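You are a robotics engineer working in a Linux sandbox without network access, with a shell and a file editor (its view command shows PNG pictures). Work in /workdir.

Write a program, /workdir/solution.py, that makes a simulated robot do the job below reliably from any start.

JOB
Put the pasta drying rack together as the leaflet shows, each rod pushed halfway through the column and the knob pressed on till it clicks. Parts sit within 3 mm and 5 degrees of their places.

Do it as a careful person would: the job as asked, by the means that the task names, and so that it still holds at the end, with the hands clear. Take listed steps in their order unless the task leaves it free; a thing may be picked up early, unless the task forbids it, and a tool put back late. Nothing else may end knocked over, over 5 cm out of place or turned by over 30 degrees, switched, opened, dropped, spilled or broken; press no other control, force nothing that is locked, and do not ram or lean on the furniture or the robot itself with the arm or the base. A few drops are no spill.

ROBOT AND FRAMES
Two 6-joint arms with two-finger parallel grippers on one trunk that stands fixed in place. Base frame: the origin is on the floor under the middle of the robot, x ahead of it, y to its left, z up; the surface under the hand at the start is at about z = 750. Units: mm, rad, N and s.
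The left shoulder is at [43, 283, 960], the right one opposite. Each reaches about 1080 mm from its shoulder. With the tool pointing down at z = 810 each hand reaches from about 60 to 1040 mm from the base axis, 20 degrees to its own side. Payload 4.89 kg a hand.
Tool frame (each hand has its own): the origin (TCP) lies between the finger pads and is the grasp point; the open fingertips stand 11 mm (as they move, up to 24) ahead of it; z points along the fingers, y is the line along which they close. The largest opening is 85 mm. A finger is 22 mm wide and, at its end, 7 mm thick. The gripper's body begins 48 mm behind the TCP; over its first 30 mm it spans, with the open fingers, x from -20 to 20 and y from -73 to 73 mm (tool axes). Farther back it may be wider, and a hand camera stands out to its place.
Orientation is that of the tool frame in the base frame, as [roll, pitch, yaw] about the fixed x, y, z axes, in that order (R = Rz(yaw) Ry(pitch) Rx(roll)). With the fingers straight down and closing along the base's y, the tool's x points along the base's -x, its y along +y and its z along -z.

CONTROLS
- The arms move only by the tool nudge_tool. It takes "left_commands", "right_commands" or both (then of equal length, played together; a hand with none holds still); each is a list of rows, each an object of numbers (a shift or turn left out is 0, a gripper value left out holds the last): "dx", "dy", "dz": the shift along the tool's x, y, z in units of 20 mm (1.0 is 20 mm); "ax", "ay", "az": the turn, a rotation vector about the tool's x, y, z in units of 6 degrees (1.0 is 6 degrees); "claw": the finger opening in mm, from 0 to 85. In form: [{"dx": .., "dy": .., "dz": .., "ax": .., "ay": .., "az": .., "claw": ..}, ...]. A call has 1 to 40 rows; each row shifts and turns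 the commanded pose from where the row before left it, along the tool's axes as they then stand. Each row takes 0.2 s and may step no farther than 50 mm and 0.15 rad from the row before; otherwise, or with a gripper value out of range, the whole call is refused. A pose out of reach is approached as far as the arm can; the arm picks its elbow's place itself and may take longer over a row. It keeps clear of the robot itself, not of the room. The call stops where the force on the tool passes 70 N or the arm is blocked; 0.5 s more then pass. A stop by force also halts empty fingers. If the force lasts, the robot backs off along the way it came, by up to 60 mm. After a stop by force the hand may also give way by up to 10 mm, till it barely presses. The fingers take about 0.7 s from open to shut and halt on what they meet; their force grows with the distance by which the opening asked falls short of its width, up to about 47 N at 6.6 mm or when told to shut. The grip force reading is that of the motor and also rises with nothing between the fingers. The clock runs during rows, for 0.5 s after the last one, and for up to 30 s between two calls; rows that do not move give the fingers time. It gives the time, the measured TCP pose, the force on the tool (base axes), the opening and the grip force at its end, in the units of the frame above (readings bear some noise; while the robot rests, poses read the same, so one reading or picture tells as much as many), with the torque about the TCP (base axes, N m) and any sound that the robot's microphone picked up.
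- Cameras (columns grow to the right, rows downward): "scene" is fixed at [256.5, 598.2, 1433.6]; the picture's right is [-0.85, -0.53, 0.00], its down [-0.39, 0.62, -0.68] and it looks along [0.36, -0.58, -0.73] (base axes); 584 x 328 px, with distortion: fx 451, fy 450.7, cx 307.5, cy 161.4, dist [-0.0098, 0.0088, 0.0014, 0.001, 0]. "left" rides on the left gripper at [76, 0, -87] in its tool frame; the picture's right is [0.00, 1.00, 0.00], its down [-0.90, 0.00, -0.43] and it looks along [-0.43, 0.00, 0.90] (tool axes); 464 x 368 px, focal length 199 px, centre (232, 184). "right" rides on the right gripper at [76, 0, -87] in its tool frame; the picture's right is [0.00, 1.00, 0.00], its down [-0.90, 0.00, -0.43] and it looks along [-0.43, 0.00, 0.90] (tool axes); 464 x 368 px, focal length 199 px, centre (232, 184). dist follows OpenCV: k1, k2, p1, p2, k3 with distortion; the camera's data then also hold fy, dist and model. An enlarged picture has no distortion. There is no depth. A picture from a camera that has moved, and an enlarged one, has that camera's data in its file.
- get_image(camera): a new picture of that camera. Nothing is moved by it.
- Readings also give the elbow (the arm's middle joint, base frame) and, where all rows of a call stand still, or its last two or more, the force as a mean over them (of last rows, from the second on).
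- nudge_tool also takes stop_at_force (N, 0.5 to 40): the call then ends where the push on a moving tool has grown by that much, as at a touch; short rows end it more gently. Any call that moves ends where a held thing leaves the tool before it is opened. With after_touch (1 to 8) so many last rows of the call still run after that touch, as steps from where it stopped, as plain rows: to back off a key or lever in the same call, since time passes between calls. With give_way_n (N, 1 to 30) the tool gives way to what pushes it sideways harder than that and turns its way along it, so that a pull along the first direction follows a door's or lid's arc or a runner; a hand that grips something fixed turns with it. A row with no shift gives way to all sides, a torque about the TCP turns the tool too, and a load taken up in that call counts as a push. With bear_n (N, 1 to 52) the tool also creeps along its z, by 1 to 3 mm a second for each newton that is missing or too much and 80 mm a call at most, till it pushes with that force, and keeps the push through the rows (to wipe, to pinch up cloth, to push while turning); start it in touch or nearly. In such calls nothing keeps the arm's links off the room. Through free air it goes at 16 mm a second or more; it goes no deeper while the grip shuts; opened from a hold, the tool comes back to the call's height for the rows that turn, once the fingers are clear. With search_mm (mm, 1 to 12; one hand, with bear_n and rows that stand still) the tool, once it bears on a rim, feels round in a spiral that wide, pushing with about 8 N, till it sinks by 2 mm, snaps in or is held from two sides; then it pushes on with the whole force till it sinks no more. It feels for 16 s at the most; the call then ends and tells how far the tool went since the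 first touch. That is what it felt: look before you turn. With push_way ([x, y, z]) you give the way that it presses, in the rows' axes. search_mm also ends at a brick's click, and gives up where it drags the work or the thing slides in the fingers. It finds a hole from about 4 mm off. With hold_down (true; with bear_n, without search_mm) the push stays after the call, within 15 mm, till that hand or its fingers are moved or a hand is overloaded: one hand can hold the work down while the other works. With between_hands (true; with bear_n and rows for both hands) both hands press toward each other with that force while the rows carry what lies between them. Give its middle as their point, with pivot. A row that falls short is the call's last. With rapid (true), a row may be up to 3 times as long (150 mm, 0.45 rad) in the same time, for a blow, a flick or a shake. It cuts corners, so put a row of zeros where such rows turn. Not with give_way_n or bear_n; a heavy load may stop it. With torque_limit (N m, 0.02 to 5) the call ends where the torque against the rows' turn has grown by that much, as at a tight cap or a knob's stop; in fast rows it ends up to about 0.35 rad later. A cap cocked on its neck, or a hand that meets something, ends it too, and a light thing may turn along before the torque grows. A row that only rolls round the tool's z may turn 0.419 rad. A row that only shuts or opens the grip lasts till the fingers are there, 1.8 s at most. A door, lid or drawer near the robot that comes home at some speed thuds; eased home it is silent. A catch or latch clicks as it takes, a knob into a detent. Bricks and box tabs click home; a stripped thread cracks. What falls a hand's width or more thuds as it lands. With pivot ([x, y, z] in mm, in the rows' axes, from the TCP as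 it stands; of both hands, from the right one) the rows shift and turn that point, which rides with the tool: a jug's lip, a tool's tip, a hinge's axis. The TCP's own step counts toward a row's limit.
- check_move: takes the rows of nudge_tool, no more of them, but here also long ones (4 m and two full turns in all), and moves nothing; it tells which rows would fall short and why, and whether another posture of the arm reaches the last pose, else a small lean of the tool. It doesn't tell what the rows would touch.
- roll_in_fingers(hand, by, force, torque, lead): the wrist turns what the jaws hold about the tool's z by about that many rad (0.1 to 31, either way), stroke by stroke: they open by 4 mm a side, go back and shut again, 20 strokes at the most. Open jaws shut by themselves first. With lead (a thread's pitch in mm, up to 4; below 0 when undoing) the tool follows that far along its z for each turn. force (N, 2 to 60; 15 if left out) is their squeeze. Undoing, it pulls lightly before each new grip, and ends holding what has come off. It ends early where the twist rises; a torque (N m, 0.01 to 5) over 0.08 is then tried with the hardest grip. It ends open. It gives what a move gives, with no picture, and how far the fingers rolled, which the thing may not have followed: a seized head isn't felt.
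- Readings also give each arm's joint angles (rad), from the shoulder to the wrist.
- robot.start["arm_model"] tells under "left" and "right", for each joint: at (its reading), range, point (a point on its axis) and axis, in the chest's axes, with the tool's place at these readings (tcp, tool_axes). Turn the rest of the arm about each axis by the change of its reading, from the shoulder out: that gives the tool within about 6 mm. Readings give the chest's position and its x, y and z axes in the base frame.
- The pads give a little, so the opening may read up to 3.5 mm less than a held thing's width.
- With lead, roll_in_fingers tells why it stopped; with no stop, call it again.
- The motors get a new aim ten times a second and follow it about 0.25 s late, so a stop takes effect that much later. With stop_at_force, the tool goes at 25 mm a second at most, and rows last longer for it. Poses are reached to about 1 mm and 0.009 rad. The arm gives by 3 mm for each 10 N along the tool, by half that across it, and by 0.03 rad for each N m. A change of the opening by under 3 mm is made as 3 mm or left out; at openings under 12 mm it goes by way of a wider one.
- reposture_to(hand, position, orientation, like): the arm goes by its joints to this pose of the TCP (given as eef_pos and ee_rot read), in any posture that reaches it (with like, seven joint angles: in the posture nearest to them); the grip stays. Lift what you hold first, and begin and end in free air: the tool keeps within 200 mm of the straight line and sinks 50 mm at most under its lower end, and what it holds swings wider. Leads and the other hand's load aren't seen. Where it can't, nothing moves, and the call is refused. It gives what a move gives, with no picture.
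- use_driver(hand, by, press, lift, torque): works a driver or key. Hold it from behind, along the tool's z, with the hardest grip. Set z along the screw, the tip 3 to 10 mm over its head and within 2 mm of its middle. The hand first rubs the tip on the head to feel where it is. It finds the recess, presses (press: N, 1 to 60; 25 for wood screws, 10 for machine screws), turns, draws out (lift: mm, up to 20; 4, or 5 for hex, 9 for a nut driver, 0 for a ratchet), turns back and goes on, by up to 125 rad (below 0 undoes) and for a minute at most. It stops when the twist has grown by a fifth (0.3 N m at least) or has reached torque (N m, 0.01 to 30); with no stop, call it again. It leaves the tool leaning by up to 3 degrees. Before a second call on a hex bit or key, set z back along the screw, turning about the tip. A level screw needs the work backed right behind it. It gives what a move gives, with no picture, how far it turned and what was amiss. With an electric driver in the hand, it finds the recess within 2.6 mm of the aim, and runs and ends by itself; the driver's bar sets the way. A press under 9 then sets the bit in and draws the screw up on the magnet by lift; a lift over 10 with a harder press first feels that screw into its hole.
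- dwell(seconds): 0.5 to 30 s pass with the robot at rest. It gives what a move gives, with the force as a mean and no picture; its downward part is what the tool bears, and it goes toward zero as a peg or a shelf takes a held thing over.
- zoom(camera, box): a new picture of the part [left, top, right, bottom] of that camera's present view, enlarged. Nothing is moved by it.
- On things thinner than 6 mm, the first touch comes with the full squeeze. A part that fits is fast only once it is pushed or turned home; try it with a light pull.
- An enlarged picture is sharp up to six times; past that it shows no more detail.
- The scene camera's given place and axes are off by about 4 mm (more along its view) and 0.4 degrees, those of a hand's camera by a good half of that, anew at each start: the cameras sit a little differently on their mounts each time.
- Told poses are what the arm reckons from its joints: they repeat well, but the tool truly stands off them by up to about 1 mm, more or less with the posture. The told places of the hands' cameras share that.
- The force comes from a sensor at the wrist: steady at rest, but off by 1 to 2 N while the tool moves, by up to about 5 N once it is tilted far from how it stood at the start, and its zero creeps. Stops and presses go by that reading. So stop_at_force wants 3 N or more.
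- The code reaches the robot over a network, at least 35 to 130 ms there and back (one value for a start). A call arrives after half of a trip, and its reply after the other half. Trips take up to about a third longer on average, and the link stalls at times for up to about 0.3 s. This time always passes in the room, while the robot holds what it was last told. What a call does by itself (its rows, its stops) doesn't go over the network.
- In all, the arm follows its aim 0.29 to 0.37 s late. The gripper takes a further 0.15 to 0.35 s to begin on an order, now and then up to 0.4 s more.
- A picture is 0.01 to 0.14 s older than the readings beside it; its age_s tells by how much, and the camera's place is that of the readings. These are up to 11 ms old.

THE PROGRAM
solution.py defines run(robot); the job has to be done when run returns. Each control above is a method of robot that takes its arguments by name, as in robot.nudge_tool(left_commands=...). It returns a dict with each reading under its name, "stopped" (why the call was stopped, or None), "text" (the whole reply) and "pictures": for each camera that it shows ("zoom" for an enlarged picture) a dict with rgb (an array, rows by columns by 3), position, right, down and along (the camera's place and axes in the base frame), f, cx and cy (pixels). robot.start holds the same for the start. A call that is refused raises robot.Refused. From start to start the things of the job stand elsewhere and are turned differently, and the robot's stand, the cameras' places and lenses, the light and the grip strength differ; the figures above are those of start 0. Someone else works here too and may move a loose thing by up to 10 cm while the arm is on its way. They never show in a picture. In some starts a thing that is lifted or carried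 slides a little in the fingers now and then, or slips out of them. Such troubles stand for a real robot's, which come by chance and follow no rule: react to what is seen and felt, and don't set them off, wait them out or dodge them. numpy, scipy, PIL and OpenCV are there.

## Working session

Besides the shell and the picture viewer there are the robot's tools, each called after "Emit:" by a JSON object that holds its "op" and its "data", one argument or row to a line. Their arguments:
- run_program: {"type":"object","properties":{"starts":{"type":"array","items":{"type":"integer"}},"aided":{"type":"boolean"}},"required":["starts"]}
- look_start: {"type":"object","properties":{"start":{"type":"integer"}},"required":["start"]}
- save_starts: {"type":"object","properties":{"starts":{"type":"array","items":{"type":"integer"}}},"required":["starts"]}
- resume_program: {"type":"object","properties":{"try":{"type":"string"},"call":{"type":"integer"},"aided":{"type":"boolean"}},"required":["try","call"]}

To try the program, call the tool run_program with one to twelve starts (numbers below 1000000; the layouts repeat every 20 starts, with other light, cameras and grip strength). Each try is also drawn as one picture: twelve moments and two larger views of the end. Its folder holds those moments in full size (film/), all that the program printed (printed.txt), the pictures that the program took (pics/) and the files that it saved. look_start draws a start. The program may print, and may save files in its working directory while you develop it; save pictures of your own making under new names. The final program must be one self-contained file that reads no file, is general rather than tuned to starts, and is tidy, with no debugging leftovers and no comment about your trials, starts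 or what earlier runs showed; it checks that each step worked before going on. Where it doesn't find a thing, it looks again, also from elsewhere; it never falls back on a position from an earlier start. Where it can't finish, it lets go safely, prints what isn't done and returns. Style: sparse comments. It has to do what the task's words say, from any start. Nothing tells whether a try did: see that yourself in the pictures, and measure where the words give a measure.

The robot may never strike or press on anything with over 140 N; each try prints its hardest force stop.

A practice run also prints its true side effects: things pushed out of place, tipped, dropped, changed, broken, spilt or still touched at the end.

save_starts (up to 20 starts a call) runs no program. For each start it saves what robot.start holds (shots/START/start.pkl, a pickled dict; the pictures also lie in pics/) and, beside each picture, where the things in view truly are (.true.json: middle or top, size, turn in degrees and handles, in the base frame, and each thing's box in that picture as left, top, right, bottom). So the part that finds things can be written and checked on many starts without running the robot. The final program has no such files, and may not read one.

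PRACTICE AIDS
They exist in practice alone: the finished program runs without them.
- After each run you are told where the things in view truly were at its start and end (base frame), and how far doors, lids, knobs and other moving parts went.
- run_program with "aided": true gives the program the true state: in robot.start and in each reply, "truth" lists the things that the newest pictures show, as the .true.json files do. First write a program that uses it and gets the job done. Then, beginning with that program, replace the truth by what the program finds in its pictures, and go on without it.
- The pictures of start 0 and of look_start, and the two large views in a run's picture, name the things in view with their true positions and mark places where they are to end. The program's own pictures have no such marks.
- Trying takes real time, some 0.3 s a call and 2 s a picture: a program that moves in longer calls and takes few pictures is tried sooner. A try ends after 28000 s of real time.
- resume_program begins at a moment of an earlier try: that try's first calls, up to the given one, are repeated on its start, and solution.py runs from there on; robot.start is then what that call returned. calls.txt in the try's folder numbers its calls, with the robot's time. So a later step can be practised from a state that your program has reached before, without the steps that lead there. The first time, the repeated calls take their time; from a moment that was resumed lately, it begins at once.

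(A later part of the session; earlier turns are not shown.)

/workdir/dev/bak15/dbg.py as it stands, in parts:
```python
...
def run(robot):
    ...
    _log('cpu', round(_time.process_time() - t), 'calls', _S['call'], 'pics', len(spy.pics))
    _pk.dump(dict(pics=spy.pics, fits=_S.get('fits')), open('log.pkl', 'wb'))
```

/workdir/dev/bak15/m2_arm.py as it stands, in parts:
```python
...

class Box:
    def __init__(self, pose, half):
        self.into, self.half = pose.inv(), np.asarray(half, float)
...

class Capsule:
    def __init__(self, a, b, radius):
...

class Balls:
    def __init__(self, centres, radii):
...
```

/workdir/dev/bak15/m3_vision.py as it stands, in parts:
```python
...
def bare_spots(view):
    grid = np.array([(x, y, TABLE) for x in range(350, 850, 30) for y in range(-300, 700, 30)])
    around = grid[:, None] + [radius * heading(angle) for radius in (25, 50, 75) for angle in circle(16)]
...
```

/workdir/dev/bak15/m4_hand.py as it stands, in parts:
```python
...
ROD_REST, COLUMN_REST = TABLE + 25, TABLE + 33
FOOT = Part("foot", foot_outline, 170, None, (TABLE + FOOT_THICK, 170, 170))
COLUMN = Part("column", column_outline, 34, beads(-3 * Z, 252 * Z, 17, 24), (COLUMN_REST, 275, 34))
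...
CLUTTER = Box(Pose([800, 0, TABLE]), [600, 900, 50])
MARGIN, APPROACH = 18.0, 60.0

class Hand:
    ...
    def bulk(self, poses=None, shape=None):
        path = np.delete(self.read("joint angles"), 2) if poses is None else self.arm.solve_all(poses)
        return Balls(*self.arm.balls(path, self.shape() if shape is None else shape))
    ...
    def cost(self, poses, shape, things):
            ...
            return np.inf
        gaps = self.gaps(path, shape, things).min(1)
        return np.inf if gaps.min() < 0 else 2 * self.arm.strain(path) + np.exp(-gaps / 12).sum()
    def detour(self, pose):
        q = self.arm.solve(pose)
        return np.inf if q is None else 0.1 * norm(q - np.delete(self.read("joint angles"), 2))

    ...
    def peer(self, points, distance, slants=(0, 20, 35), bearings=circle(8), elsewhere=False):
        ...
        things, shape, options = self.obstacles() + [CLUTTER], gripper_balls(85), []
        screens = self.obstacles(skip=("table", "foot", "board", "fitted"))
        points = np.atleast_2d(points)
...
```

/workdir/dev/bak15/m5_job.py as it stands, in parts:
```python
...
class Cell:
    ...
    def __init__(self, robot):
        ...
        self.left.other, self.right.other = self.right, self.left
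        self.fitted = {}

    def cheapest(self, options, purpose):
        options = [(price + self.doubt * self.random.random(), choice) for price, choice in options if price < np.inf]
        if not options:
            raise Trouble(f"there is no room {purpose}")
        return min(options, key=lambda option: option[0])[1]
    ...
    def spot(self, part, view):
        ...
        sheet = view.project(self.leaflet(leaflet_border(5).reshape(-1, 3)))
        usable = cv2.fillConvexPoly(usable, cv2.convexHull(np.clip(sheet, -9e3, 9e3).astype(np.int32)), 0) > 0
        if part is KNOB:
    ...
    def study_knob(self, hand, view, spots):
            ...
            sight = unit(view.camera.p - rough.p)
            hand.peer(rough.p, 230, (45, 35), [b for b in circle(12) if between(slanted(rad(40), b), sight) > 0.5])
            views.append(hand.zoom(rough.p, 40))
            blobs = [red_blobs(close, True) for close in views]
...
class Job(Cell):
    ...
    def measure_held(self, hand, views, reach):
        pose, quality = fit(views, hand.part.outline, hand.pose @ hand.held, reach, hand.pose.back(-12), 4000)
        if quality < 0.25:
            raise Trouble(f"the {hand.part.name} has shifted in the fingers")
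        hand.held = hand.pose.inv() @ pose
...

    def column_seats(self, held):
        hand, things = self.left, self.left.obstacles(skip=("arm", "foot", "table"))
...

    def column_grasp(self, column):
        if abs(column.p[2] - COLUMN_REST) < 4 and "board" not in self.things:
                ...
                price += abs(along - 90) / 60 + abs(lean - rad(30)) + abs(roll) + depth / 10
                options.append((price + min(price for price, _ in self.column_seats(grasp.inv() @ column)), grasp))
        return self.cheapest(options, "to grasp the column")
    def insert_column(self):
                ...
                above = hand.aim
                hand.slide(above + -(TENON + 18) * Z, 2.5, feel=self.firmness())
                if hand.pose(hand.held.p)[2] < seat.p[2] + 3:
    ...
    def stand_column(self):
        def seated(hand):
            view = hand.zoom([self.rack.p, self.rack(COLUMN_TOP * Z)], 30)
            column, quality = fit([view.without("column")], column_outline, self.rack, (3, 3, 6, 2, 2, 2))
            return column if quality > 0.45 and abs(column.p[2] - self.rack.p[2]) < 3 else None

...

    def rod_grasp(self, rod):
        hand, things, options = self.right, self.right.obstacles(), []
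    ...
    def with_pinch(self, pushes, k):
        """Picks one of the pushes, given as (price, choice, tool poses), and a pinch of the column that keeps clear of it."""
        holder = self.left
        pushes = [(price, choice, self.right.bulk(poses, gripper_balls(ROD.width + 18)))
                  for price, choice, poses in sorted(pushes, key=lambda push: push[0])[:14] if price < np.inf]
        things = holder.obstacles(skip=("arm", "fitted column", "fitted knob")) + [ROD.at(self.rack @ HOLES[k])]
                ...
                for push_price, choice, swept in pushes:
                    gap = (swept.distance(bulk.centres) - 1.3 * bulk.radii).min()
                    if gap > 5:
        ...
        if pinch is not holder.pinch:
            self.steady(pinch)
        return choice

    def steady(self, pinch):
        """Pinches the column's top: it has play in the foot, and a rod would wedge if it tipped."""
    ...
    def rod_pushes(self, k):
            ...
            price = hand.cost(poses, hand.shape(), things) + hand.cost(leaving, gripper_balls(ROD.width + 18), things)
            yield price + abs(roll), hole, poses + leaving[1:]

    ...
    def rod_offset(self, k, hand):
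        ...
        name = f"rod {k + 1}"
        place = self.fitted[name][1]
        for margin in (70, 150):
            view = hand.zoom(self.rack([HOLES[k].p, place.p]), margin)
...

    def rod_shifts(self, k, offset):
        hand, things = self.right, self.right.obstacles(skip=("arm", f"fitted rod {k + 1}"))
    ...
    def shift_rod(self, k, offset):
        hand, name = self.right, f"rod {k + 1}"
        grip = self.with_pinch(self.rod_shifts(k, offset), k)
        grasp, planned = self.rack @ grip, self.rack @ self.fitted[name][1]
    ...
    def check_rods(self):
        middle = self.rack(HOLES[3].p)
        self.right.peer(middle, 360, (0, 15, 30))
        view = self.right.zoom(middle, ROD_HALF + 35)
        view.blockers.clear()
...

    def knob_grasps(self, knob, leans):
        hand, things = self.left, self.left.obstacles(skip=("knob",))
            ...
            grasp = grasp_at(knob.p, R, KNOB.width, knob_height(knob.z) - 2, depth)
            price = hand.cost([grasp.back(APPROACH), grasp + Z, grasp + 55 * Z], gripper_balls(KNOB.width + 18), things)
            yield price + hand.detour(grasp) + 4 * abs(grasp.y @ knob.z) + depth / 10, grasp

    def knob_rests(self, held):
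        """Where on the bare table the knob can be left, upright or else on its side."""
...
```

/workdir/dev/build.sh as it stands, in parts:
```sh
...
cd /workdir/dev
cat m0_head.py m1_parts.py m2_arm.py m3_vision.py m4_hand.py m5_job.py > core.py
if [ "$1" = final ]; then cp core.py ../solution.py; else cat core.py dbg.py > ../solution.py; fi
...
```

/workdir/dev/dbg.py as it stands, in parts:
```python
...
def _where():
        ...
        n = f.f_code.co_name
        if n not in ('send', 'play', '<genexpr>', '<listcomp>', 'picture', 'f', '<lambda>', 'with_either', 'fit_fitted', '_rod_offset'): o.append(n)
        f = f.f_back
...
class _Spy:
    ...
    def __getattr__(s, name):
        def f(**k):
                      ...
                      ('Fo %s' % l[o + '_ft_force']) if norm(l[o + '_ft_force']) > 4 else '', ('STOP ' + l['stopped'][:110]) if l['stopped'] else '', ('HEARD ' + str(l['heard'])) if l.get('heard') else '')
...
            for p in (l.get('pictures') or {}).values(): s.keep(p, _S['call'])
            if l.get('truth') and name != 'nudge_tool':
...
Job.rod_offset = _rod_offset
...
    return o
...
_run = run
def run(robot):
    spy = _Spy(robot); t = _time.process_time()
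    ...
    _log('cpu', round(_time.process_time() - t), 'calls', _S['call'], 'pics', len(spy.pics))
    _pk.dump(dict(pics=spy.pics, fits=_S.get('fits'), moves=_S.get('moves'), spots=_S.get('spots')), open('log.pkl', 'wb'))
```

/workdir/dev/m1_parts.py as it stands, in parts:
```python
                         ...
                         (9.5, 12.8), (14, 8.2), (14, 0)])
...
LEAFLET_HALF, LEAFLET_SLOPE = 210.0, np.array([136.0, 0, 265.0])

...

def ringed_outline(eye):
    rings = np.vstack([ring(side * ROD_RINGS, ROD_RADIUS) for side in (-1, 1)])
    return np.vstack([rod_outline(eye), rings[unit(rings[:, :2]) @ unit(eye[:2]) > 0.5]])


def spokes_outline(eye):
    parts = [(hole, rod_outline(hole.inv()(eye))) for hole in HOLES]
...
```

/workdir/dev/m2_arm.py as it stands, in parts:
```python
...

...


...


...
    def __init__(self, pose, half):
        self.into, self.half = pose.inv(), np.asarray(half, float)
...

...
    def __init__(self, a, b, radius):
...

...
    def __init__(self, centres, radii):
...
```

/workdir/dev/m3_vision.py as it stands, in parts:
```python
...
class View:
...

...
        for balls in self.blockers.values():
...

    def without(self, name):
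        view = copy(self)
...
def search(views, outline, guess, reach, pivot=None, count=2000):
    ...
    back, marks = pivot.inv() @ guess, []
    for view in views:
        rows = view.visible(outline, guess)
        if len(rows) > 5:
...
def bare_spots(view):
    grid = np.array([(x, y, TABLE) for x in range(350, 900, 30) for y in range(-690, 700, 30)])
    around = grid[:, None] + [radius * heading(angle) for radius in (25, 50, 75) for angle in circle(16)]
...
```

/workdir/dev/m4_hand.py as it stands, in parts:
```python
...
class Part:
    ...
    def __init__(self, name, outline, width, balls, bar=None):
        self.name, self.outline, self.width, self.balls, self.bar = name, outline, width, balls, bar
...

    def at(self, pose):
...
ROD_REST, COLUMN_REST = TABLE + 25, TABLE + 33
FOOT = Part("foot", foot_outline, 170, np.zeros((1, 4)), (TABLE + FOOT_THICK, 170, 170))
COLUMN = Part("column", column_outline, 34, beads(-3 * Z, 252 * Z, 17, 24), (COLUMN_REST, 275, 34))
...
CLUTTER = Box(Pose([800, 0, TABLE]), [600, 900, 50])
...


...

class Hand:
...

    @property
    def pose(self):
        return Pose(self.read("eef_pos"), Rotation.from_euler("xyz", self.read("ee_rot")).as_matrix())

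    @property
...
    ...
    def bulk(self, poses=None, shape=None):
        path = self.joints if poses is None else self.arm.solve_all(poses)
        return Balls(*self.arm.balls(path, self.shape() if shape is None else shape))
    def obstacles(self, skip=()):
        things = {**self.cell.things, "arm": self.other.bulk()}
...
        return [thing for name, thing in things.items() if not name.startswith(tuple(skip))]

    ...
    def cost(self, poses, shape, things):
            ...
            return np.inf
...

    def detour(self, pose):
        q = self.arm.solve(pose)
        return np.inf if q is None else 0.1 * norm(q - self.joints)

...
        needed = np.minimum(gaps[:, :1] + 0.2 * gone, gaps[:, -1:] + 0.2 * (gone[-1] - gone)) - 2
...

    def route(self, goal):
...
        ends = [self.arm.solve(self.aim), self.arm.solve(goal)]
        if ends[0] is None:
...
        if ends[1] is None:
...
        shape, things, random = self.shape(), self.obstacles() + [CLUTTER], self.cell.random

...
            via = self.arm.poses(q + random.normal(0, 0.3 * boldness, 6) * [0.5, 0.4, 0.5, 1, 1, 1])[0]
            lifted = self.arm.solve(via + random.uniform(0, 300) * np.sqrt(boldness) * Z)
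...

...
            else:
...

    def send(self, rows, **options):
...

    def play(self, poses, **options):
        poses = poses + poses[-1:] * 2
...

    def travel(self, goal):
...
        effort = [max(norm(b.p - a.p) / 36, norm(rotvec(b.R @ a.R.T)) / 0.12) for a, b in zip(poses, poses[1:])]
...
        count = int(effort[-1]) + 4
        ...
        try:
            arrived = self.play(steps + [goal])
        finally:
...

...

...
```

View /workdir/pics/m.png

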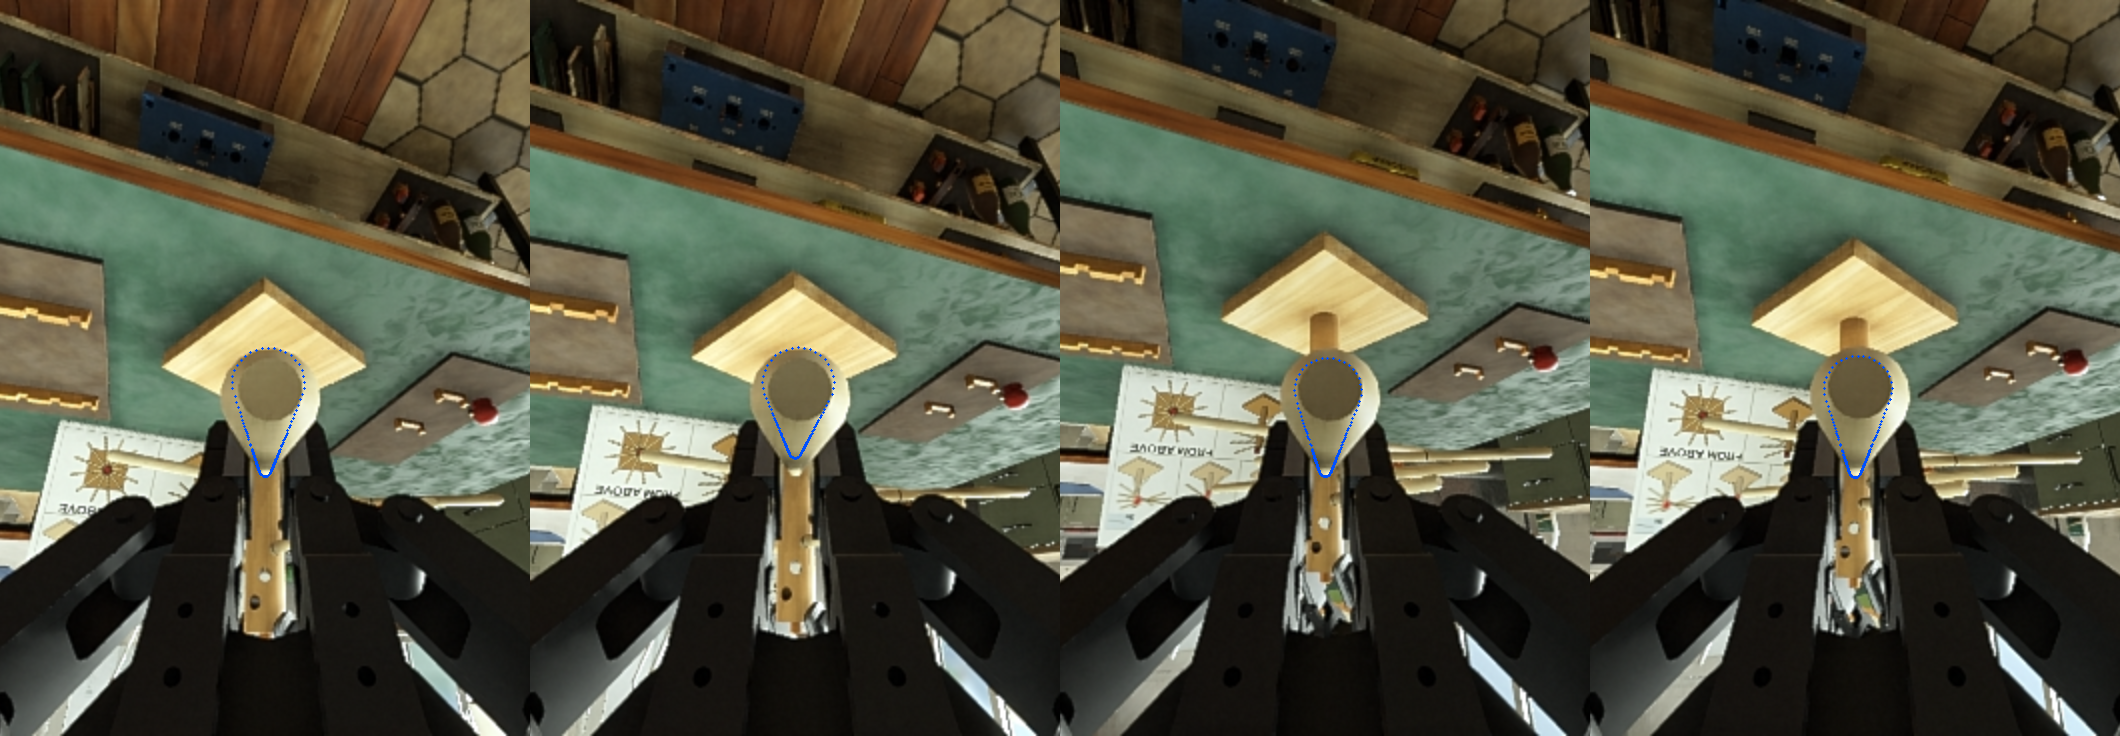

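```bash
cd /workdir/dev && mkdir -p bak15 && cp m?_*.py dbg.py bak15/ && cat > e1.py <<'E'
from ed import ed
ed('m1_parts.py',
'def spokes_outline(eye):',
'''def ringed_outline(eye):
    rings = np.vstack([ring(side * ROD_RINGS, ROD_RADIUS) for side in (-1, 1)])
    return np.vstack([rod_outline(eye), rings[unit(rings[:, :2]) @ unit(eye[:2]) > 0.5]])


def spokes_outline(eye):''')
ed('m2_arm.py',
'class Box:\n',
'''class Cramped(Trouble):
    """There is no room or reach for a move."""


class Solid:
    berth = 12.0


class Box(Solid):
''',
'class Capsule:','class Capsule(Solid):','class Balls:','class Balls(Solid):')
ed('m3_vision.py','range(350, 850, 30) for y in range(-300, 700, 30)','range(350, 900, 30) for y in range(-690, 700, 30)')
ed('m4_hand.py',
'''        self.name, self.outline, self.width, self.balls, self.bar = name, outline, width, balls, bar
''','''        self.name, self.outline, self.width, self.balls, self.bar = name, outline, width, balls, bar
        self.middle = balls[:, :3].mean(0)
''',
'foot_outline, 170, None,','foot_outline, 170, np.zeros((1, 4)),',
'MARGIN, APPROACH = 18.0, 60.0',
'''APPROACH, LIFT, ARM_BERTH = 60.0, 55 * Z, 30.0
BEZIER = np.array([((1 - t) ** 3, 3 * t * (1 - t) ** 2, 3 * t * t * (1 - t), t ** 3) for t in np.linspace(0, 1, 41)])


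def berths(things):
    return np.array([[thing.berth] for thing in things + [Solid]])''',
'''        things = {**self.cell.things, "arm": self.other.bulk()}
''','''        things = {**self.cell.things, "arm": self.other.bulk()}
        things["arm"].berth = ARM_BERTH
''',
('        gaps = self.gaps(path, shape, things).min(1)','    def detour'),
'''        gaps = self.gaps(path, shape, things) / berths(things)
        return np.inf if gaps.min() < 0 else 2 * self.arm.strain(path) + np.exp(-gaps.min(1)).sum()

''',
('    def route(self, goal):','    def play'),
'''    def rate(self, path, shape, things):
        """By how much the path lacks room, its price, and how crowded each of its postures is."""
        gaps, (p, R) = self.gaps(path, shape, things), self.arm.forward(path)[:2]
        steps = norm(np.diff(p, axis=0), axis=1)
        gone = np.r_[0, np.cumsum(steps)]
        needed = np.minimum(gaps[:, :1] + 0.2 * gone, gaps[:, -1:] + 0.2 * (gone[-1] - gone)) - 2
        lack = np.maximum(np.minimum(needed, 1.5 * berths(things)) - gaps, 0).max(1).sum()
        risk = crowding = np.exp(-np.maximum(gaps, 0) / berths(things)).sum(0)
        if self.part:
            risk = crowding + self.cell.fall_risk(p + R @ self.held(self.part.middle))
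        price = (risk[1:] + 0.1) @ (steps / 100 + norm(np.diff(path, axis=0), axis=1))
        return lack + 1000 * (not self.arm.allows(path[1:])), price, crowding

    def route(self, goal):
        """A curve in joint angles that keeps well off everything, and what is carried over the table."""
        ends = [self.arm.solve(self.aim), self.arm.solve(goal)]
        if ends[0] is None:
            ends[0] = self.joints
        if ends[1] is None:
            raise Cramped(f"the {self.name} arm cannot reach there")
        shape, things, random = self.shape(), self.obstacles() + [CLUTTER], self.cell.random

        def swerve(q, boldness):
            via = self.arm.poses(q + random.normal(0, 0.3 * boldness, 6) * [0.5, 0.4, 0.5, 1, 1, 1])[0]
            lifted = self.arm.solve(via + random.uniform(0, 300) * np.sqrt(boldness) * Z)
            return q if lifted is None else q + (lifted - q) * random.uniform(1, 1 + boldness)

        vias, (lack, price, crowding) = ends, (np.inf, np.inf, None)
        for count in range(900):
            if count > 40 and count % 2:
                tried = vias + random.normal(0, random.uniform(0.03, 0.25), (2, 6))
            else:
                tried = [swerve(q, min(count / 40, 1)) for q in ends]
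            rating = self.rate(BEZIER @ [ends[0], *tried, ends[1]], shape, things)
            if rating[:2] < (lack, price):
                vias, (lack, price, crowding) = tried, rating
            if not lack and (count > (300 if self.part else 120) or crowding.mean() < 0.05 and not self.part):
                return BEZIER @ [ends[0], *vias, ends[1]], crowding
        raise Cramped(f"no free way for the {self.name} arm")

    def send(self, rows, **options):
        self.cell.reading = self.cell.robot.nudge_tool(**{f"{self.name}_commands": rows}, **options)
        self.cell.sounds += str(self.cell.reading.get("heard") or "")
        self.other.settle()
        return not self.cell.reading["stopped"]

    def settle(self):
        if self.pose.apart(self.aim) > 3:
            self.aim = self.pose

''',
('    def travel(self, goal):','        count = int(effort'),
'''    def travel(self, goal):
        path, crowding = self.route(goal)
        poses = self.arm.poses(path)
        effort = [max(norm(b.p - a.p) / 36, norm(rotvec(b.R @ a.R.T)) / 0.12) for a, b in zip(poses, poses[1:])]
        effort = np.r_[0, np.cumsum(effort * np.clip(1 + 3 * crowding[1:], 1.5 if self.part else 1, 2))]
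''',
('        arrived = self.play(steps + [goal])','        if not arrived'),
'''        try:
            arrived = self.play(steps + [goal])
        finally:
            self.settle()
            self.haven = self.aim
''',
'''    @property
    def opening(self):''','''    @property
    def joints(self):
        return np.delete(self.read("joint angles"), 2)

    @property
    def opening(self):''',
'path = np.delete(self.read("joint angles"), 2) if','path = self.joints if',
'norm(q - np.delete(self.read("joint angles"), 2))','norm(q - self.joints)',
('    def check_grip(self):','    def picture'),
'''    def grips(self, part):
        return -4.5 < self.opening - part.width < 3

    def check_grip(self):
        if self.part and not self.grips(self.part):
            part, self.part = self.part, None
            self.cell.note_dropped(part, self.pose(self.held(part.middle)))
            raise Lost(f"the {part.name} has slipped out of the fingers")

    def park(self):
        rest = Pose([480, -480 * self.arm.side, 1080], DOWN)
        if self.pose.apart(rest) > 10:
            self.travel(rest)

''',
'skip=("table", "foot", "board", "fitted"))','skip=("table", "foot", "board", "tray", "rod", "knob", "fitted"))',
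)
ed('m5_job.py',
'''        self.fitted = {}

''','''        self.fitted, self.dropped, self.tray = {}, set(), None

    @property
    def carrier(self):
        return next((hand for hand in (self.left, self.right) if hand.part), None)

    @property
    def free_hand(self):
        return self.left if self.right.pinch else self.right

''',
'raise Trouble(f"there is no room {purpose}")','raise Cramped(f"there is no room {purpose}")',
'''    def forget(self, prefix):''',
'''    def with_either(self, hand, action):
        """Tries it with that hand, then with the other arm out of the way, then with the other hand."""
        with suppress(Cramped):
            return hand, action(hand)
        self.unsteady()
        with suppress(Cramped):
            hand.other.park()
            return hand, action(hand)
        hand.park()
        return hand.other, action(hand.other)

    def unsteady(self):
        for hand in (self.left, self.right):
            if hand.pinch:
                hand.pinch = None
                hand.claw(50)
                hand.slide(hand.haven)

    def fall_risk(self, points):
        return np.exp(-np.maximum(depth_inside(self.table, points), 0) / 70) + (points[..., 2] - TABLE) / 2000

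    def note_dropped(self, part, place):
        self.places[part.name] = place
        self.dropped.add(part)

    def forget(self, prefix):''',
('        usable = cv2.fillConvexPoly(usable','        if part is KNOB:\n            return [(score'),
'''        cv2.fillConvexPoly(usable, cv2.convexHull(np.clip(sheet, -9e3, 9e3).astype(np.int32)), 0)
        usable = (usable > 0) & (view.unblocked() if part is ROD else True)
''',
('    def locate(self, part, hand, study):','    def find_rack'),
'''    def locate(self, part, hand, study):
        """Looks where the part was last, then all over the table. Gives what study makes of it."""
        last = self.places.get(part.name, np.array([600, 0, TABLE]))
        grid = sorted((np.array([x, y, TABLE]) for x in (520, 800) for y in (0, 330, -330, 600, -600)),
                      key=lambda place: norm(place - last))
        agenda = [(place, 0) for place in [last] + grid]
        distance = 300 if part in (FOOT, KNOB) and not self.fitted else 420
        while agenda:
            place, followed = agenda.pop(0)
            place = np.r_[place[:2], TABLE + 25]
            with suppress(Cramped):
                nearer = hand.other if place[1] * hand.arm.side > 200 else hand
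                looker, _ = self.with_either(nearer, lambda hand: hand.peer(place, distance))
                view = looker.look()
                spots = self.spot(part, view)
                if part is ROD:
                    spots = self.sort_rods(spots)
                found = study(looker, view, [spot for spot in spots if norm(spot[1].p - place) < 170])
                if found:
                    return found
                agenda[:0] = [(pose.p, followed + 1) for _, pose in spots[:2 - followed] if norm(pose.p - place) > 40]
        self.dropped.discard(part)
        raise Trouble(f"the {part.name} is nowhere to be seen")

''',
('    def inspect(self, name','    def study_foot'),
'''    def inspect(self, name, points, bearings, judge):
        """Looks at a fitted part from the side, and again from elsewhere where judge does not find it."""
        for again, slants in enumerate(((55, 45, 35), (35, 45, 25), (45, 60, 30))):
            hand, _ = self.with_either(self.free_hand, lambda hand: hand.peer(points, 330, slants, bearings, again > 0))
            found = judge(hand)
            if found is not None:
                return found
        self.note_dropped(self.fitted[name][0], self.rack.p)
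        self.note_fitted(name)
        raise Trouble(f"the {name} is not in its place")

''',
('    def study_column(self','    def study_knob'),
'''    def settle_height(self, hand, views, outline, pose, middle):
        """Adds a picture from across a long part, which may lie at any height and slope."""
        pivot = Pose(middle, frame(pose.z, views[0].camera.p - middle))
        ends = pivot([-ROD_HALF * Z, ROD_HALF * Z])
        hand.peer(ends, 380, (35, 25, 45), azimuth(pose.z) + rad([60, 90, 120, 240, 270, 300]), elsewhere=True)
        views.append(hand.zoom(ends, 45))
        return fit(views, outline, pose, (35, 3, 25, 1, 15, 0), pivot, 6000)

    def study_column(self, hand, view, spots):
        for _, rough in spots[:2]:
            views = [hand.zoom(rough([-140 * Z, 140 * Z]), 40)]
            guesses = [rough.turned(Z * flip, rough.p).back(125) for flip in (0, np.pi)]
            shafts = [fit(views, shaft_outline, guess, (25, 10, 25, 4, 0, 0), rough) for guess in guesses]
            shaft, quality = best(shafts)
            if COLUMN in self.dropped and quality > 0.25:
                shaft, _ = self.settle_height(hand, views, shaft_outline, shaft, shaft(COLUMN.middle))
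                shafts = [(shaft.turned(flip * shaft.x, shaft(COLUMN_TOP / 2 * Z)), 0) for flip in (0, np.pi)]
            results = []
            for shaft, _ in shafts:
                rolls = [shaft @ Pose(R=rot(Z * roll)) for roll in circle(18) / 2]
                column, _ = best(search(views, column_outline, roll, (0, 0, 12, 0, 0, 5), count=80) for roll in rolls)
                results.append(fit(views, column_outline, column, (1, 1, 2, 0, 0, 6)))
            column, quality = best(results)
            if quality > (0.6 if len(views) == 1 else 0.5):
                for _, knob in self.spot(KNOB, view)[:1]:
                    self.things["knob"], self.places["knob"] = Capsule(knob.p - 5 * Z, knob.p + 5 * Z, 17), knob.p
                if COLUMN not in self.dropped and abs(column.p[2] - COLUMN_REST) < 4:
                    self.place_board(Pose([*column.p[:2], TABLE], frame(Z, column.z)))
                return column, views
        return None

    def place_board(self, board):
        self.things["board"] = Box(board @ Pose([125, 16, 0]), [160, 75, 8])
        self.things["board peg"] = Box(board @ Pose([62, 57, 0]), [5, 5, 18])
        for along in (35, 125):
            self.things[f"board cradle {along}"] = Box(board @ Pose(along * X), [6, 28, 25])

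    def place_tray(self, tray):
        self.tray, self.things["tray"] = tray, Box(tray, [160, 125, 8])
        for side in (-1, 1):
            self.things[f"tray rail {side}"] = Box(tray @ Pose(side * TRAY_RAILS * X), [5, 118, 25])

    def racked(self, rod):
        x, y, _ = (self.tray.inv() @ rod).p
        return abs(rod.z @ self.tray.y) < 0.03 and abs(x) < 40 and abs(y) < 110 and abs(wrap(y - 20, TRAY_PITCH)) < 6

    def sort_rods(self, spots):
        """Leaves out the tray's rails, and the rods in the tray while a dropped one, which may lie on them, is about."""
        if self.tray:
            spots = [(score, rod) for score, rod in spots
                     if abs(rod.z @ self.tray.x) > 0.04 or abs(abs(self.tray.inv()(rod.p)[0]) - TRAY_RAILS) > 6]
        self.forget("rod")
        self.things.update({f"rod {i}": ROD.at(rod) for i, (score, rod) in enumerate(spots) if score > 0.7})
        if self.tray and ROD in self.dropped:
            return [spot for spot in spots if not self.racked(spot[1])]
        return sorted(spots, key=lambda spot: (-min(spot[0], 0.75), norm(spot[1].p - self.rack.p)))

    def study_rod(self, hand, view, spots):
        for _, rough in spots[:3]:
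            views = [hand.zoom(rough([-ROD_HALF * Z, ROD_HALF * Z]), 45 if ROD in self.dropped else 25)]
            pivot = Pose(rough.p, frame(rough.z, view.camera.p - rough.p))
            rod, quality = fit(views, rod_outline, rough, (25, 4, 35, 2, 0, 0), pivot, 4000)
            level = quality > 0.8 and abs(rod.p[2] - ROD_REST) < 4 and ROD not in self.dropped
            if not level and support(views, rod_sides, rod) > 0.5:
                rod, quality = self.settle_height(hand, views, rod_outline, rod, rod.p)
            if quality > 0.55:
                others = {name: rod.inv()(thing.centres[[0, -1]]) for name, thing in self.things.items() if name.startswith("rod")}
                for name, ends in others.items():
                    if np.abs(ends[:, 1]).max() < 15:
                        del self.things[name]
                row = [round(ends[0, 1] / TRAY_PITCH) for ends in others.values() if abs(ends[0, 1] - ends[1, 1]) < 8]
                if level and len(row) > 3 and np.ptp(row) == 5:
                    middle = rod((max(row) - 2.5) * TRAY_PITCH * Y)
                    self.place_tray(Pose([*middle[:2], TABLE], frame(Z, rod.z)))
                return rod, views
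        return None

''',
'''            hand.peer(rough.p, 230, (45, 35), [b for b in circle(12) if between(slanted(rad(40), b), sight) > 0.5])
''','''            bearings = [bearing for bearing in circle(12) if between(slanted(rad(40), bearing), sight) > 0.5]
            hand, _ = self.with_either(hand, lambda hand: hand.peer(rough.p, 230 + 60 * self.doubt, (45, 35), bearings))
''',
('    def take(self, hand','    # -------- column'),
'''    def take(self, hand, part, pose, views, choose_grasp, reach):
        def approach(hand):
            grasp = choose_grasp(hand, pose)
            hand.claw(part.width + 18)
            hand.travel(grasp.back(APPROACH))
            return grasp

        for _ in range(3):
            self.places[part.name] = pose(part.middle)
            hand, grasp = self.with_either(hand, approach)
            near = hand.zoom(pose.p, 35) if part is KNOB else hand.look()
            pivot = Pose(grasp.p, frame(Z, np.cross(grasp.y, Z)))
            planned, pose = pose, fit(views + [near], part.outline, pose, reach, pivot)[0]
            if support([near], part.outline, pose) < 0.3:
                raise Trouble(f"the {part.name} is not where it was")
            if pose.apart(planned) < 8:
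                break
        else:
            raise Trouble(f"the {part.name} does not lie still")
        grasp = pose @ planned.inv() @ grasp
        hand.slide(grasp.back(40))
        if not hand.slide(hand.aim + (grasp.p - hand.pose.p), feel=6) and norm(hand.pose.p - grasp.p) > 3:
            raise Trouble(f"the fingers met something beside the {part.name}")
        hand.claw(0)
        if not hand.grips(part):
            raise Trouble(f"the fingers missed the {part.name}")
        hand.part, hand.held, hand.source = part, hand.pose.inv() @ pose, (hand.pose, pose)
        self.dropped.discard(part)
        hand.haven = hand.aim + LIFT
        hand.slide(hand.haven, 9)

    def set_down(self, hand, tool, lift=LIFT):
        part = hand.part
        self.places[part.name] = tool(hand.held(part.middle))
        hand.travel(tool + lift)
        hand.slide(tool + 15 * Z, feel=12)
        hand.slide(tool + -1.5 * Z, 2.5, feel=4)
        hand.release(part)

    def firmness(self):
        return min(13 + 15 * self.doubt, 30)

    def measure_held(self, hand, views, play):
        """Where the part is now: it may have slid, or swung about the line between the pads."""
        grip, outline, results = hand.pose.back(-12), hand.part.outline, []
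        for swing in rad(np.arange(-36, 37, 12)):
            guess = (hand.pose @ hand.held).turned(swing * grip.y, grip.p)
            pose, score = search(views, outline, guess, (15, play / 2, 12, play, 8, play), grip, 1500)
            results.append((pose, score - 0.1 * abs(swing)))
        pose, quality = fit(views, outline, best(results)[0], (3, play / 2, 3, play, 5, play), grip)
        hand.held = hand.pose.inv() @ pose
        if quality < 0.35:
            self.put_back()
            raise Trouble("a part has shifted in the fingers")
        return pose

''',
('    def column_seats(self, held):','        for turn in (0, np.pi):\n            seat'),
'''    def column_seats(self, hand, held):
        things = hand.obstacles(skip=("arm", "foot", "table"))
''',
('    def column_grasp(self, column):','        for along, lean, roll, room'),
'''    def column_grasp(self, hand, column):
        things, options = hand.obstacles(), []
''',
'self.column_seats(grasp.inv() @ column)','self.column_seats(hand, grasp.inv() @ column)',
('    def insert_column(self):','        for view in views:\n            view.blockers["held"]'),
'''    def insert_column(self):
        if not self.carrier:
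            column, views = self.locate(COLUMN, self.left, self.study_column)
            self.take(self.left, COLUMN, column, views, self.column_grasp, (6, 6, 10, 1, 6, 1.5))
        hand, helper = self.carrier, self.carrier.other
        for _ in range(2):
            helper.park()
            seat = self.cheapest(self.column_seats(hand, hand.held), "to stand the column up")
            hand.travel((seat + LIFT) @ hand.held.inv())
            across = azimuth(hand.pose.y) + rad([0, 25, -25, 45, -45, 180, 155, 205, 135, 225])
            helper.peer(seat(90 * Z), 300, (60, 50, 40), across)
            views = [helper.look(), hand.look()]
            column = self.measure_held(hand, views, 3)
            if column.apart(seat + LIFT) < 25:
                break
''',
('        if quality < 0.25:\n            raise Trouble("the foot','                hand.bring(hand.held(-TENON'),
'''        if quality < 0.5:
            raise Trouble("the foot is not where it was")
        seat = seat.toward(foot, 0.5 if foot.apart(seat) < 4.5 else 1)
        self.place_rack(seat)
        with suppress(Lost):
            hand.slide((seat + (TENON + 5) * Z) @ hand.held.inv())
            for shift in [0 * Z] + [reach * heading(bearing + reach) for reach in (1.7, 3.3) for bearing in circle(6)]:
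''',
'2.5, feel=self.firmness())','2.5, feel=self.firmness() + 10)',
'return column if quality > 0.45 and abs(column.p[2] - self.rack.p[2]) < 3 else None','return column if quality > 0.4 else None',
'self.rack, (3, 3, 6, 2, 2, 2))','self.rack, (8, 8, 8, 2, 2, 3), count=6000)',
'''        self.place_rack(Pose(self.rack.p, frame(Z, column.x)))
        self.right.park()
''','''        self.place_rack(Pose(self.rack.p, frame(Z, column.x)))
        self.right.park()
        if column.p[2] > self.rack.p[2] + 6:
            raise Trouble("the column is not fully down")
''',
('    def rod_grasp(self, rod):','        things = holder.obstacles(skip=("arm", "fitted column", "fitted knob"))'),
'''    def rod_grasp(self, hand, rod):
        things, options = hand.obstacles(), []
        for behind, side, roll, room in product(ROD_GRIPS, (1, -1), rad([0, 10, -10, 20, -20]), (15, 9, 4)):
            way = side * rod.z
            R = rot(way * roll) @ frame(way, Z) @ ROD_LEAN
            grasp = grasp_at(rod.p - behind * way, R, ROD.width, room, 12)
            depth = grasp.inv()(rod.p - behind * way)[2]
            if depth < fingertip(ROD.width) + 3:
                poses = [grasp.back(APPROACH), grasp + 2 * Z, grasp + LIFT]
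                price = behind / 100 + 2 * abs(roll) + depth / 8 + hand.detour(grasp)
                options.append((price + hand.cost(poses, gripper_balls(ROD.width + 18), things), grasp))
        return self.cheapest(options, "to grasp the rod")

    def with_pinch(self, hand, pushes, k):
        """Picks one of the pushes, given as (price, choice, tool poses), and a pinch of the column that keeps clear of it."""
        holder = hand.other
        pushes = [(price, choice, hand.bulk(poses, gripper_balls(ROD.width + 18)))
                  for price, choice, poses in sorted(pushes, key=lambda push: push[0])[:14] if price < np.inf]
''',
'- 1.3 * bulk.radii).min()','- 1.5 * bulk.radii).min()',
'self.steady(pinch)','self.steady(holder, pinch)',
'def steady(self, pinch):','def steady(self, holder, pinch):',
'''        holder = self.left
        self.unsteady()
''','''        self.unsteady()
''',
'''(8, 8, 1, 0, 0, 1))
        if quality < 0.25:''','''(8, 8, 1, 0, 0, 1))
        if quality < 0.38:''',
('    def unsteady(self):\n        if self.left.pinch','        for flip, roll in product((0, np.pi), rad([0, 15'),
'''    def fetch_rod(self):
        if self.right.pinch:
            self.unsteady()
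        rod, views = self.locate(ROD, self.right, self.study_rod)
        self.take(self.right, ROD, rod, views, self.rod_grasp, (6, 6, 12, 0, 8, 1.5))
        hand = self.carrier
        way = hand.held.z * -np.sign(hand.held.z[0])
        hand.held = Pose(hand.held.p * [1, 0, 1], frame(way * [1, 0, 1], -Z))
        if self.tray:
            self.places["rod"] = self.tray.p

    def rod_pushes(self, hand, k):
        things = hand.obstacles(skip=("arm", "fitted column"))
''',
'            yield price + abs(roll), hole, poses + leaving[1:]',
'            yield price + abs(roll) + 2.5 * self.fall_risk(poses[0](hand.held.p)), hole, poses + leaving[1:]',
('    def insert_rod(self, k):','        close.blockers["held"] = ROD.at(rod)'),
'''    def insert_rod(self, k):
        if not self.carrier:
            self.fetch_rod()
        hand = self.carrier
        hole = self.with_pinch(hand, self.rod_pushes(hand, k), k)
        start = self.rack @ hole @ Pose([-7, 0, -STAND_OFF])  # a little low, so that the tip does not hide the hole
        hand.travel(start @ hand.held.inv())
        rod = self.measure_held(hand, [hand.look()], 0)
        if between(hand.held.z, ROD_LEAN[2]) > rad(8):
            self.put_back()
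            raise Trouble("the rod has swung in the fingers")
        if norm(rod(ROD_HALF * Z) - start(ROD_HALF * Z)) > 8:
            hand.travel(start @ hand.held.inv())
            rod = hand.pose @ hand.held
        close = hand.zoom([rod(ROD_HALF * Z), (self.rack @ hole).p], 25)
        rod, _ = fit([close], ringed_outline, rod, (0, 0.5, 3, 0.6, 2, 0), rod.back(ROD_HALF))
        if support([close], rod_outline, rod) < 0.45:
            raise Trouble("the rod's tip is not in sight")
        hand.held = hand.pose.inv() @ rod
''',
'''        if quality < 0.25:
            raise Trouble("the hole''','''        if quality < 0.38:
            raise Trouble("the hole''',
('        hand.slide(entry @ hand.held.inv())','            through = all('),
'''        hand.slide(entry @ hand.held.inv())
        hand.bring(tip, entry(ROD_HALF * Z))
        hand.haven = hand.aim + -30 * seat.z
        with suppress(Lost):
''',
('        place = self.fitted[name][1]\n        for margin','    def centre_rod'),
'''        place, seen = self.fitted[name][1], False
        for margin in (70, 150):
            view = hand.zoom(self.rack([HOLES[k].p, place.p]), margin)
            column, quality = fit([view.without("column")], column_outline, self.rack, (5, 5, 3, 1, 1, 1), self.rack @ Pose(HOLES[k].p))
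            hole = column @ HOLES[k]
            rod, rod_quality = fit([view.without(name)], rod_sides, column @ place, (2, 1, 0, 2.5, 2.5, 0), hole)
            middle = find_rings(view.without(name), rod)
            if min(quality, rod_quality) > 0.35 and middle is not None:
                return (crossing([view.camera.p, hole.p], [unit(middle - view.camera.p), hole.z]) - hole.p) @ hole.z
            seen |= rod_quality > 0.55
        if seen or quality < 0.3:
            raise Trouble(f"the middle of {name} cannot be made out")
        return None

''',
('    def rod_shifts(self, k, offset):','        for along, lean, side, roll'),
'''    def rod_shifts(self, hand, k, offset):
        things = hand.obstacles(skip=("arm", f"fitted rod {k + 1}"))
''',
'''        hand, name = self.right, f"rod {k + 1}"
        grip = self.with_pinch(self.rod_shifts(k, offset), k)''','''        hand, name = self.free_hand, f"rod {k + 1}"
        grip = self.with_pinch(hand, self.rod_shifts(hand, k, offset), k)''',
'''        self.right.peer(middle, 360, (0, 15, 30))
        view = self.right.zoom(middle, ROD_HALF + 35)''','''        self.unsteady()
        self.left.park()
        hand, _ = self.with_either(self.right, lambda hand: hand.peer(middle, 360, (0, 15, 30)))
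        view = hand.zoom(middle, ROD_HALF + 35)''',
('    def knob_grasps(self, knob, leans):','        for turn, lean, depth'),
'''    def knob_grasps(self, hand, knob, leans):
        things = hand.obstacles(skip=("knob",))
''',
'grasp + Z, grasp + 55 * Z]','grasp + Z, grasp + LIFT]',
('    def knob_rests(self, held):','    def back_out'),
'''    def knob_rests(self, hand, held, near):
        """Tool poses that leave the knob on the bare table, upright or else on its side."""
        things = hand.obstacles(skip=("knob",))
        room = np.min([thing.distance(self.bare) for thing in hand.obstacles(skip=("knob", "table"))], axis=0)
        spots = self.bare[(room > 70) & (norm(self.bare - self.rack.p, axis=1) > KNOB_BERTH + 30)]
        remoteness = norm(spots - near, axis=1) + 0.5 * norm(spots - hand.arm.base, axis=1) + 600 * self.fall_risk(spots)
        leans = wrap(np.arctan2(held.z[0], -held.z[2]) - np.array([0, KNOB_LYING, -KNOB_LYING, np.pi]))
        for lean, spot, bearing in product(leans, spots[np.argsort(remoteness)][:16:5], circle(8)):
            if abs(lean) < rad(68):
                R = frame(-Z, heading(bearing)) @ rot(Y * lean) @ held.R
                tool = Pose(spot + knob_height(R[:, 2]) * Z, R) @ held.inv()
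                price = hand.cost([tool + LIFT, tool + Z, tool.back(APPROACH)], gripper_balls(KNOB.width + 16), things)
                yield price + 5 * between(R[:, 2], Z) + lean ** 2 + hand.detour(tool), tool

    def rest_knob(self, hand):
        self.set_down(hand, self.cheapest(self.knob_rests(hand, hand.held, hand.pose.p), "to set the knob down"))

    def turning_grasp(self, hand, knob):
        wanted = 0 if knob.z[2] > 0.7 else rad(40) if knob.z[2] > -0.7 else rad(50)
        grasps = [(price + 3 * abs(between(grasp.z, -Z) - wanted), grasp)
                  for price, grasp in self.knob_grasps(hand, knob, np.arange(-60, 61, 10)) if price < np.inf]
        options = [(price + min((p for p, _ in self.knob_rests(hand, grasp.inv() @ knob, knob.p)), default=np.inf), grasp)
                   for price, grasp in sorted(grasps, key=lambda option: option[0])[:20]]
        return self.cheapest(options, "to turn the knob over")

    def ready_knob(self, berth=KNOB_BERTH):
        """Gets the knob upright, by way of its side if need be, and clear of where the rods will stand out."""
        for _ in range(6):
            if not self.carrier:
                knob, views = self.locate(KNOB, self.left, self.study_knob)
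                self.things["knob"], self.places["knob"] = KNOB.at(knob), knob.p
                if knob.z[2] > 0.9 and norm(knob.p - self.rack.p) > berth:
                    return knob, views
                self.take(self.left, KNOB, knob, views, self.turning_grasp, (5, 5, 4, 0, 0, 6))
            hand = self.carrier
            self.forget("knob")
            self.measure_held(hand, [hand.zoom(hand.pose(hand.held.p), 32)], 2)
            self.rest_knob(hand)
        raise Trouble("the knob does not stay upright")

    def knob_seats(self, hand, held):
        things = hand.obstacles(skip=("fitted column", "fitted knob", "knob", "arm"))
        for turn in circle(16):
            seat = self.rack @ Pose(KNOB_SEAT.p, rot(Z * turn))
            tool = seat @ held.inv()
            yield hand.cost([tool + 40 * Z, tool], gripper_balls(46), things) + hand.detour(tool), seat

    def knob_grasp(self, hand, knob):
        grasps = self.knob_grasps(hand, knob, [0, 15, -15, 30, -30, 45, -45, 60, -60])
        return self.cheapest([(price + 2 * between(grasp.z, -Z), grasp) for price, grasp in grasps], "to grasp the knob")

    def press_home(self, hand):
        touch = hand.aim
        for _ in range(8):
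            if "snap" in self.sounds or hand.read("ft_force")[2] > 52:
                break
            hand.slide(hand.aim + -3 * Z, 1.5)
        hand.slide(touch, 4)

    def mount_knob(self):
        self.unsteady()
        if not self.carrier:
            self.right.park()
            self.take(self.left, KNOB, *self.ready_knob(0), self.knob_grasp, (5, 5, 4, 0, 0, 6))
        hand = self.carrier
        self.forget("knob")
        hand.other.park()
        for _ in range(2):
            seat = self.cheapest(self.knob_seats(hand, hand.held), "to put the knob on")
            tool = seat @ hand.held.inv()
            hand.travel(tool + (30 * Z - 20 * unit(tool.x * [1, 1, 0])))
            close = hand.zoom([seat.p - KNOB_BASE * Z, hand.pose(hand.held.p)], 28)
            knob = self.measure_held(hand, [close], 2)
            if between(knob.z, Z) < rad(10):
                break
        close.blockers["held"] = KNOB.at(knob)
        column, quality = fit([close.without("column")], column_outline, self.rack, (6, 6, 1, 0, 0, 0))
        if quality < 0.35:
            raise Trouble("the column is not where it was")
        seat, self.sounds = seat + (column.p - self.rack.p), ""
        with suppress(Lost):
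            hand.slide((seat + (PEG + 5) * Z) @ hand.held.inv())
            hand.bring(hand.held(-KNOB_BASE * Z), seat.p + (PEG + 5 - KNOB_BASE) * Z)
            hand.haven = hand.aim + 15 * Z
            hand.slide(hand.aim + -(PEG + 10) * Z, 1.5, feel=5)
            if hand.pose(hand.held.p)[2] > seat.p[2] + 5:
                raise Trouble("the knob does not go over the peg")
            self.press_home(hand)
        self.note_fitted("knob", KNOB, KNOB_SEAT)
        hand.release(KNOB)
        hand.park()

    def push_knob(self):
        """Presses the loose knob down with the tips of the shut fingers."""
        hand = self.left
        held = Pose((fingertip(0) + KNOB_PROFILE[-1, 0]) * Z, DOWN)
        tool = self.cheapest(self.knob_seats(hand, held), "to press the knob") @ held.inv()
        hand.other.park()
        hand.claw(50)
        hand.travel(tool + 30 * Z)
        seat = self.rack @ KNOB_SEAT
        knob, quality = fit([hand.zoom(seat.p, 30).without("knob")], knob_outline, seat, (8, 8, 1, 0, 0, 0))
        if quality < 0.4:
            raise Trouble("the knob is not where it was")
        hand.claw(0)
        hand.slide(tool + (knob.p - seat.p + 8 * Z))
        hand.slide(hand.aim + -12 * Z, 1.5, feel=5)
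        self.press_home(hand)
        hand.slide(hand.haven)

    def fit_knob(self):
        def seated(hand):
            seat = self.rack @ KNOB_SEAT
            knob, quality = fit([hand.zoom(seat.p, 40).without("knob")], knob_outline, seat, (8, 8, 3, 5, 5, 0))
            return knob if quality > 0.4 else None

        if "knob" not in self.fitted:
            self.mount_knob()
        self.inspect("knob", self.rack(KNOB_SEAT.p), circle(12), seated)
        if "snap" not in self.sounds:
            self.push_knob()
        if "snap" not in self.sounds:
            raise Trouble("the knob has not clicked")

    # -------- setbacks

''',
('    def back_out(self):','    def withdraw'),
'''    def back_out(self):
        for hand in (self.free_hand, self.free_hand.other):
            if hand.pinch:
                self.unsteady()
            if hand.aim.apart(hand.haven) > 3:
                if hand.part is None:
                    hand.claw(min(hand.opening + 20, 85))
                if not hand.slide(hand.haven, feel=25) and hand.part:
                    hand.claw(hand.part.width + 16)
                    hand.slide(hand.aim.back(APPROACH), feel=25)
                hand.haven = hand.aim

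    def put_back(self):
        """A long part that has swung in the fingers comes level again as it is lowered onto its old place."""
        hand = self.carrier
        if hand and hand.part is KNOB:
            self.rest_knob(hand)
        elif hand:
            tool, place = hand.source
            lowest = [hand.part.at(pose).centres[:, 2].min() for pose in (place, tool @ hand.held)]
            self.set_down(hand, tool, LIFT + 1.3 * max(lowest[0] - lowest[1], 0) * Z)

    def attempt(self, step):
        trouble, failures = None, 0
        for _ in range(10):
            self.doubt = 0.3 * failures
            try:
                if trouble:
                    self.back_out()
                if failures in (2, 4, 6) and not isinstance(trouble, Lost):
                    self.put_back()
                    if self.rack:
                        self.right.park()
                        self.find_rack()
                step()
                return None
            except (Trouble, self.robot.Refused) as setback:
                trouble = setback
                failures += not isinstance(trouble, Lost)
                if failures > 6:
                    break
        return trouble

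''')
ed('m3_vision.py','''    def without(self, name):''','''    def unblocked(self):
        mask = np.ones(self.size[::-1], np.uint8)
        for balls in self.blockers.values():
            for centre, radius in zip(balls.centres, balls.radii):
                if (centre - self.camera.p) @ self.camera.z > 30:
                    cv2.circle(mask, tuple(map(int, self.project(centre))), int(radius * self.scale(centre)) + 2, 0, -1)
        return mask > 0

    def without(self, name):''')
ed('m1_parts.py','LEAFLET_HALF, LEAFLET_SLOPE =','TRAY_RAILS, TRAY_PITCH = 90.0, 40.0\nLEAFLET_HALF, LEAFLET_SLOPE =')
ed('m4_hand.py','''        things, shape, options = self.obstacles() + [CLUTTER], gripper_balls(85), []
''','''        if self.pinch:
            self.cell.unsteady()
        things, shape, options = self.obstacles() + [CLUTTER], gripper_balls(85), []
''')
ed('dbg.py',"            for p in (l.get('pictures')","""                _S.setdefault('moves', []).append(dict(call=_S['call'], hand=h, rows=k[h + '_commands'], **{n: l[n] for n in l if n.endswith(('angles', 'eef_pos', 'ee_rot', 'width', 'force', 'moment'))}))
            for p in (l.get('pictures')""","fits=_S.get('fits'))","fits=_S.get('fits'), moves=_S.get('moves'), spots=_S.get('spots'))",
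"'picture', 'f',","'picture', 'f', '<lambda>', 'with_either',",
"_run = run\n","""_spot = Cell.spot
def _spot2(self, part, view):
    o = _spot(self, part, view); v = view; pp = lambda p: (p.p, p.R)
    _log('  SPOT', v.pid, part.name, [(round(float(s), 2), int(p.p[0]), int(p.p[1]), int(np.degrees(azimuth(p.z)))) for s, p in o[:9]])
    _S.setdefault('spots', {})[v.pid] = dict(views=[dict(id=v.pid, tool=pp(v.tool), camera=pp(v.camera), opening=v.opening, blockers=[(b.centres, b.radii) for b in v.blockers.values()])])
    return o
Cell.spot = _spot2
_run = run
""")
E
python3 e1.py && ./build.sh && python3 lint.py; python3 -c "
exec(open('core.py').read());print(ROD_LEAN, ROD_LEAN[2])"; cat tA.py
```

```text
1858 ../solution.py
unused misses pose
unused find_bars scan
unused find_bars low
unused find_bars high
unused route swerve
unused peer sights
unused survey top
unused study_foot wood
unused study_knob sight
undefined rod_grasp ROD_GRIPS
unused turning_grasp wanted
unused def ROD_GRIP
longest line 136
[[-5.00000000e-01 -1.22464680e-16 -8.66025404e-01]
 [ 6.12323400e-17 -1.00000000e+00  1.06057524e-16]
 [-8.66025404e-01  0.00000000e+00  5.00000000e-01]] [-0.8660254  0.         0.5      ]


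# test hooks: off-centre rods, a rod from the table, an unclicked knob
_T = dict(n=0, tabled=False)
_rel = Hand.release
def _release(self, part):
    if _sys._getframe(1).f_code.co_name == 'insert_rod':
        d = [0, -5, 0, -70, 0, 4][_T['n']]; _T['n'] += 1
        if d: self.slide(self.aim + d * (self.pose @ self.held).z)
    _rel(self, part)
Hand.release = _release
_fetch = Job.fetch_rod
def _fetch_rod(self):
    _fetch(self)
    if not _T['tabled']:
        _T['tabled'] = True; h = self.right
        self.set_down(h, Pose([h.source.p[0] + 20, -460, TABLE + 5], h.source.R))
        _fetch(self)
Job.fetch_rod = _fetch_rod
_ph = Job.press_home
def _press_home(self):
    if _sys._getframe(1).f_code.co_name != 'mount_knob': _ph(self)
Job.press_home = _press_home
```

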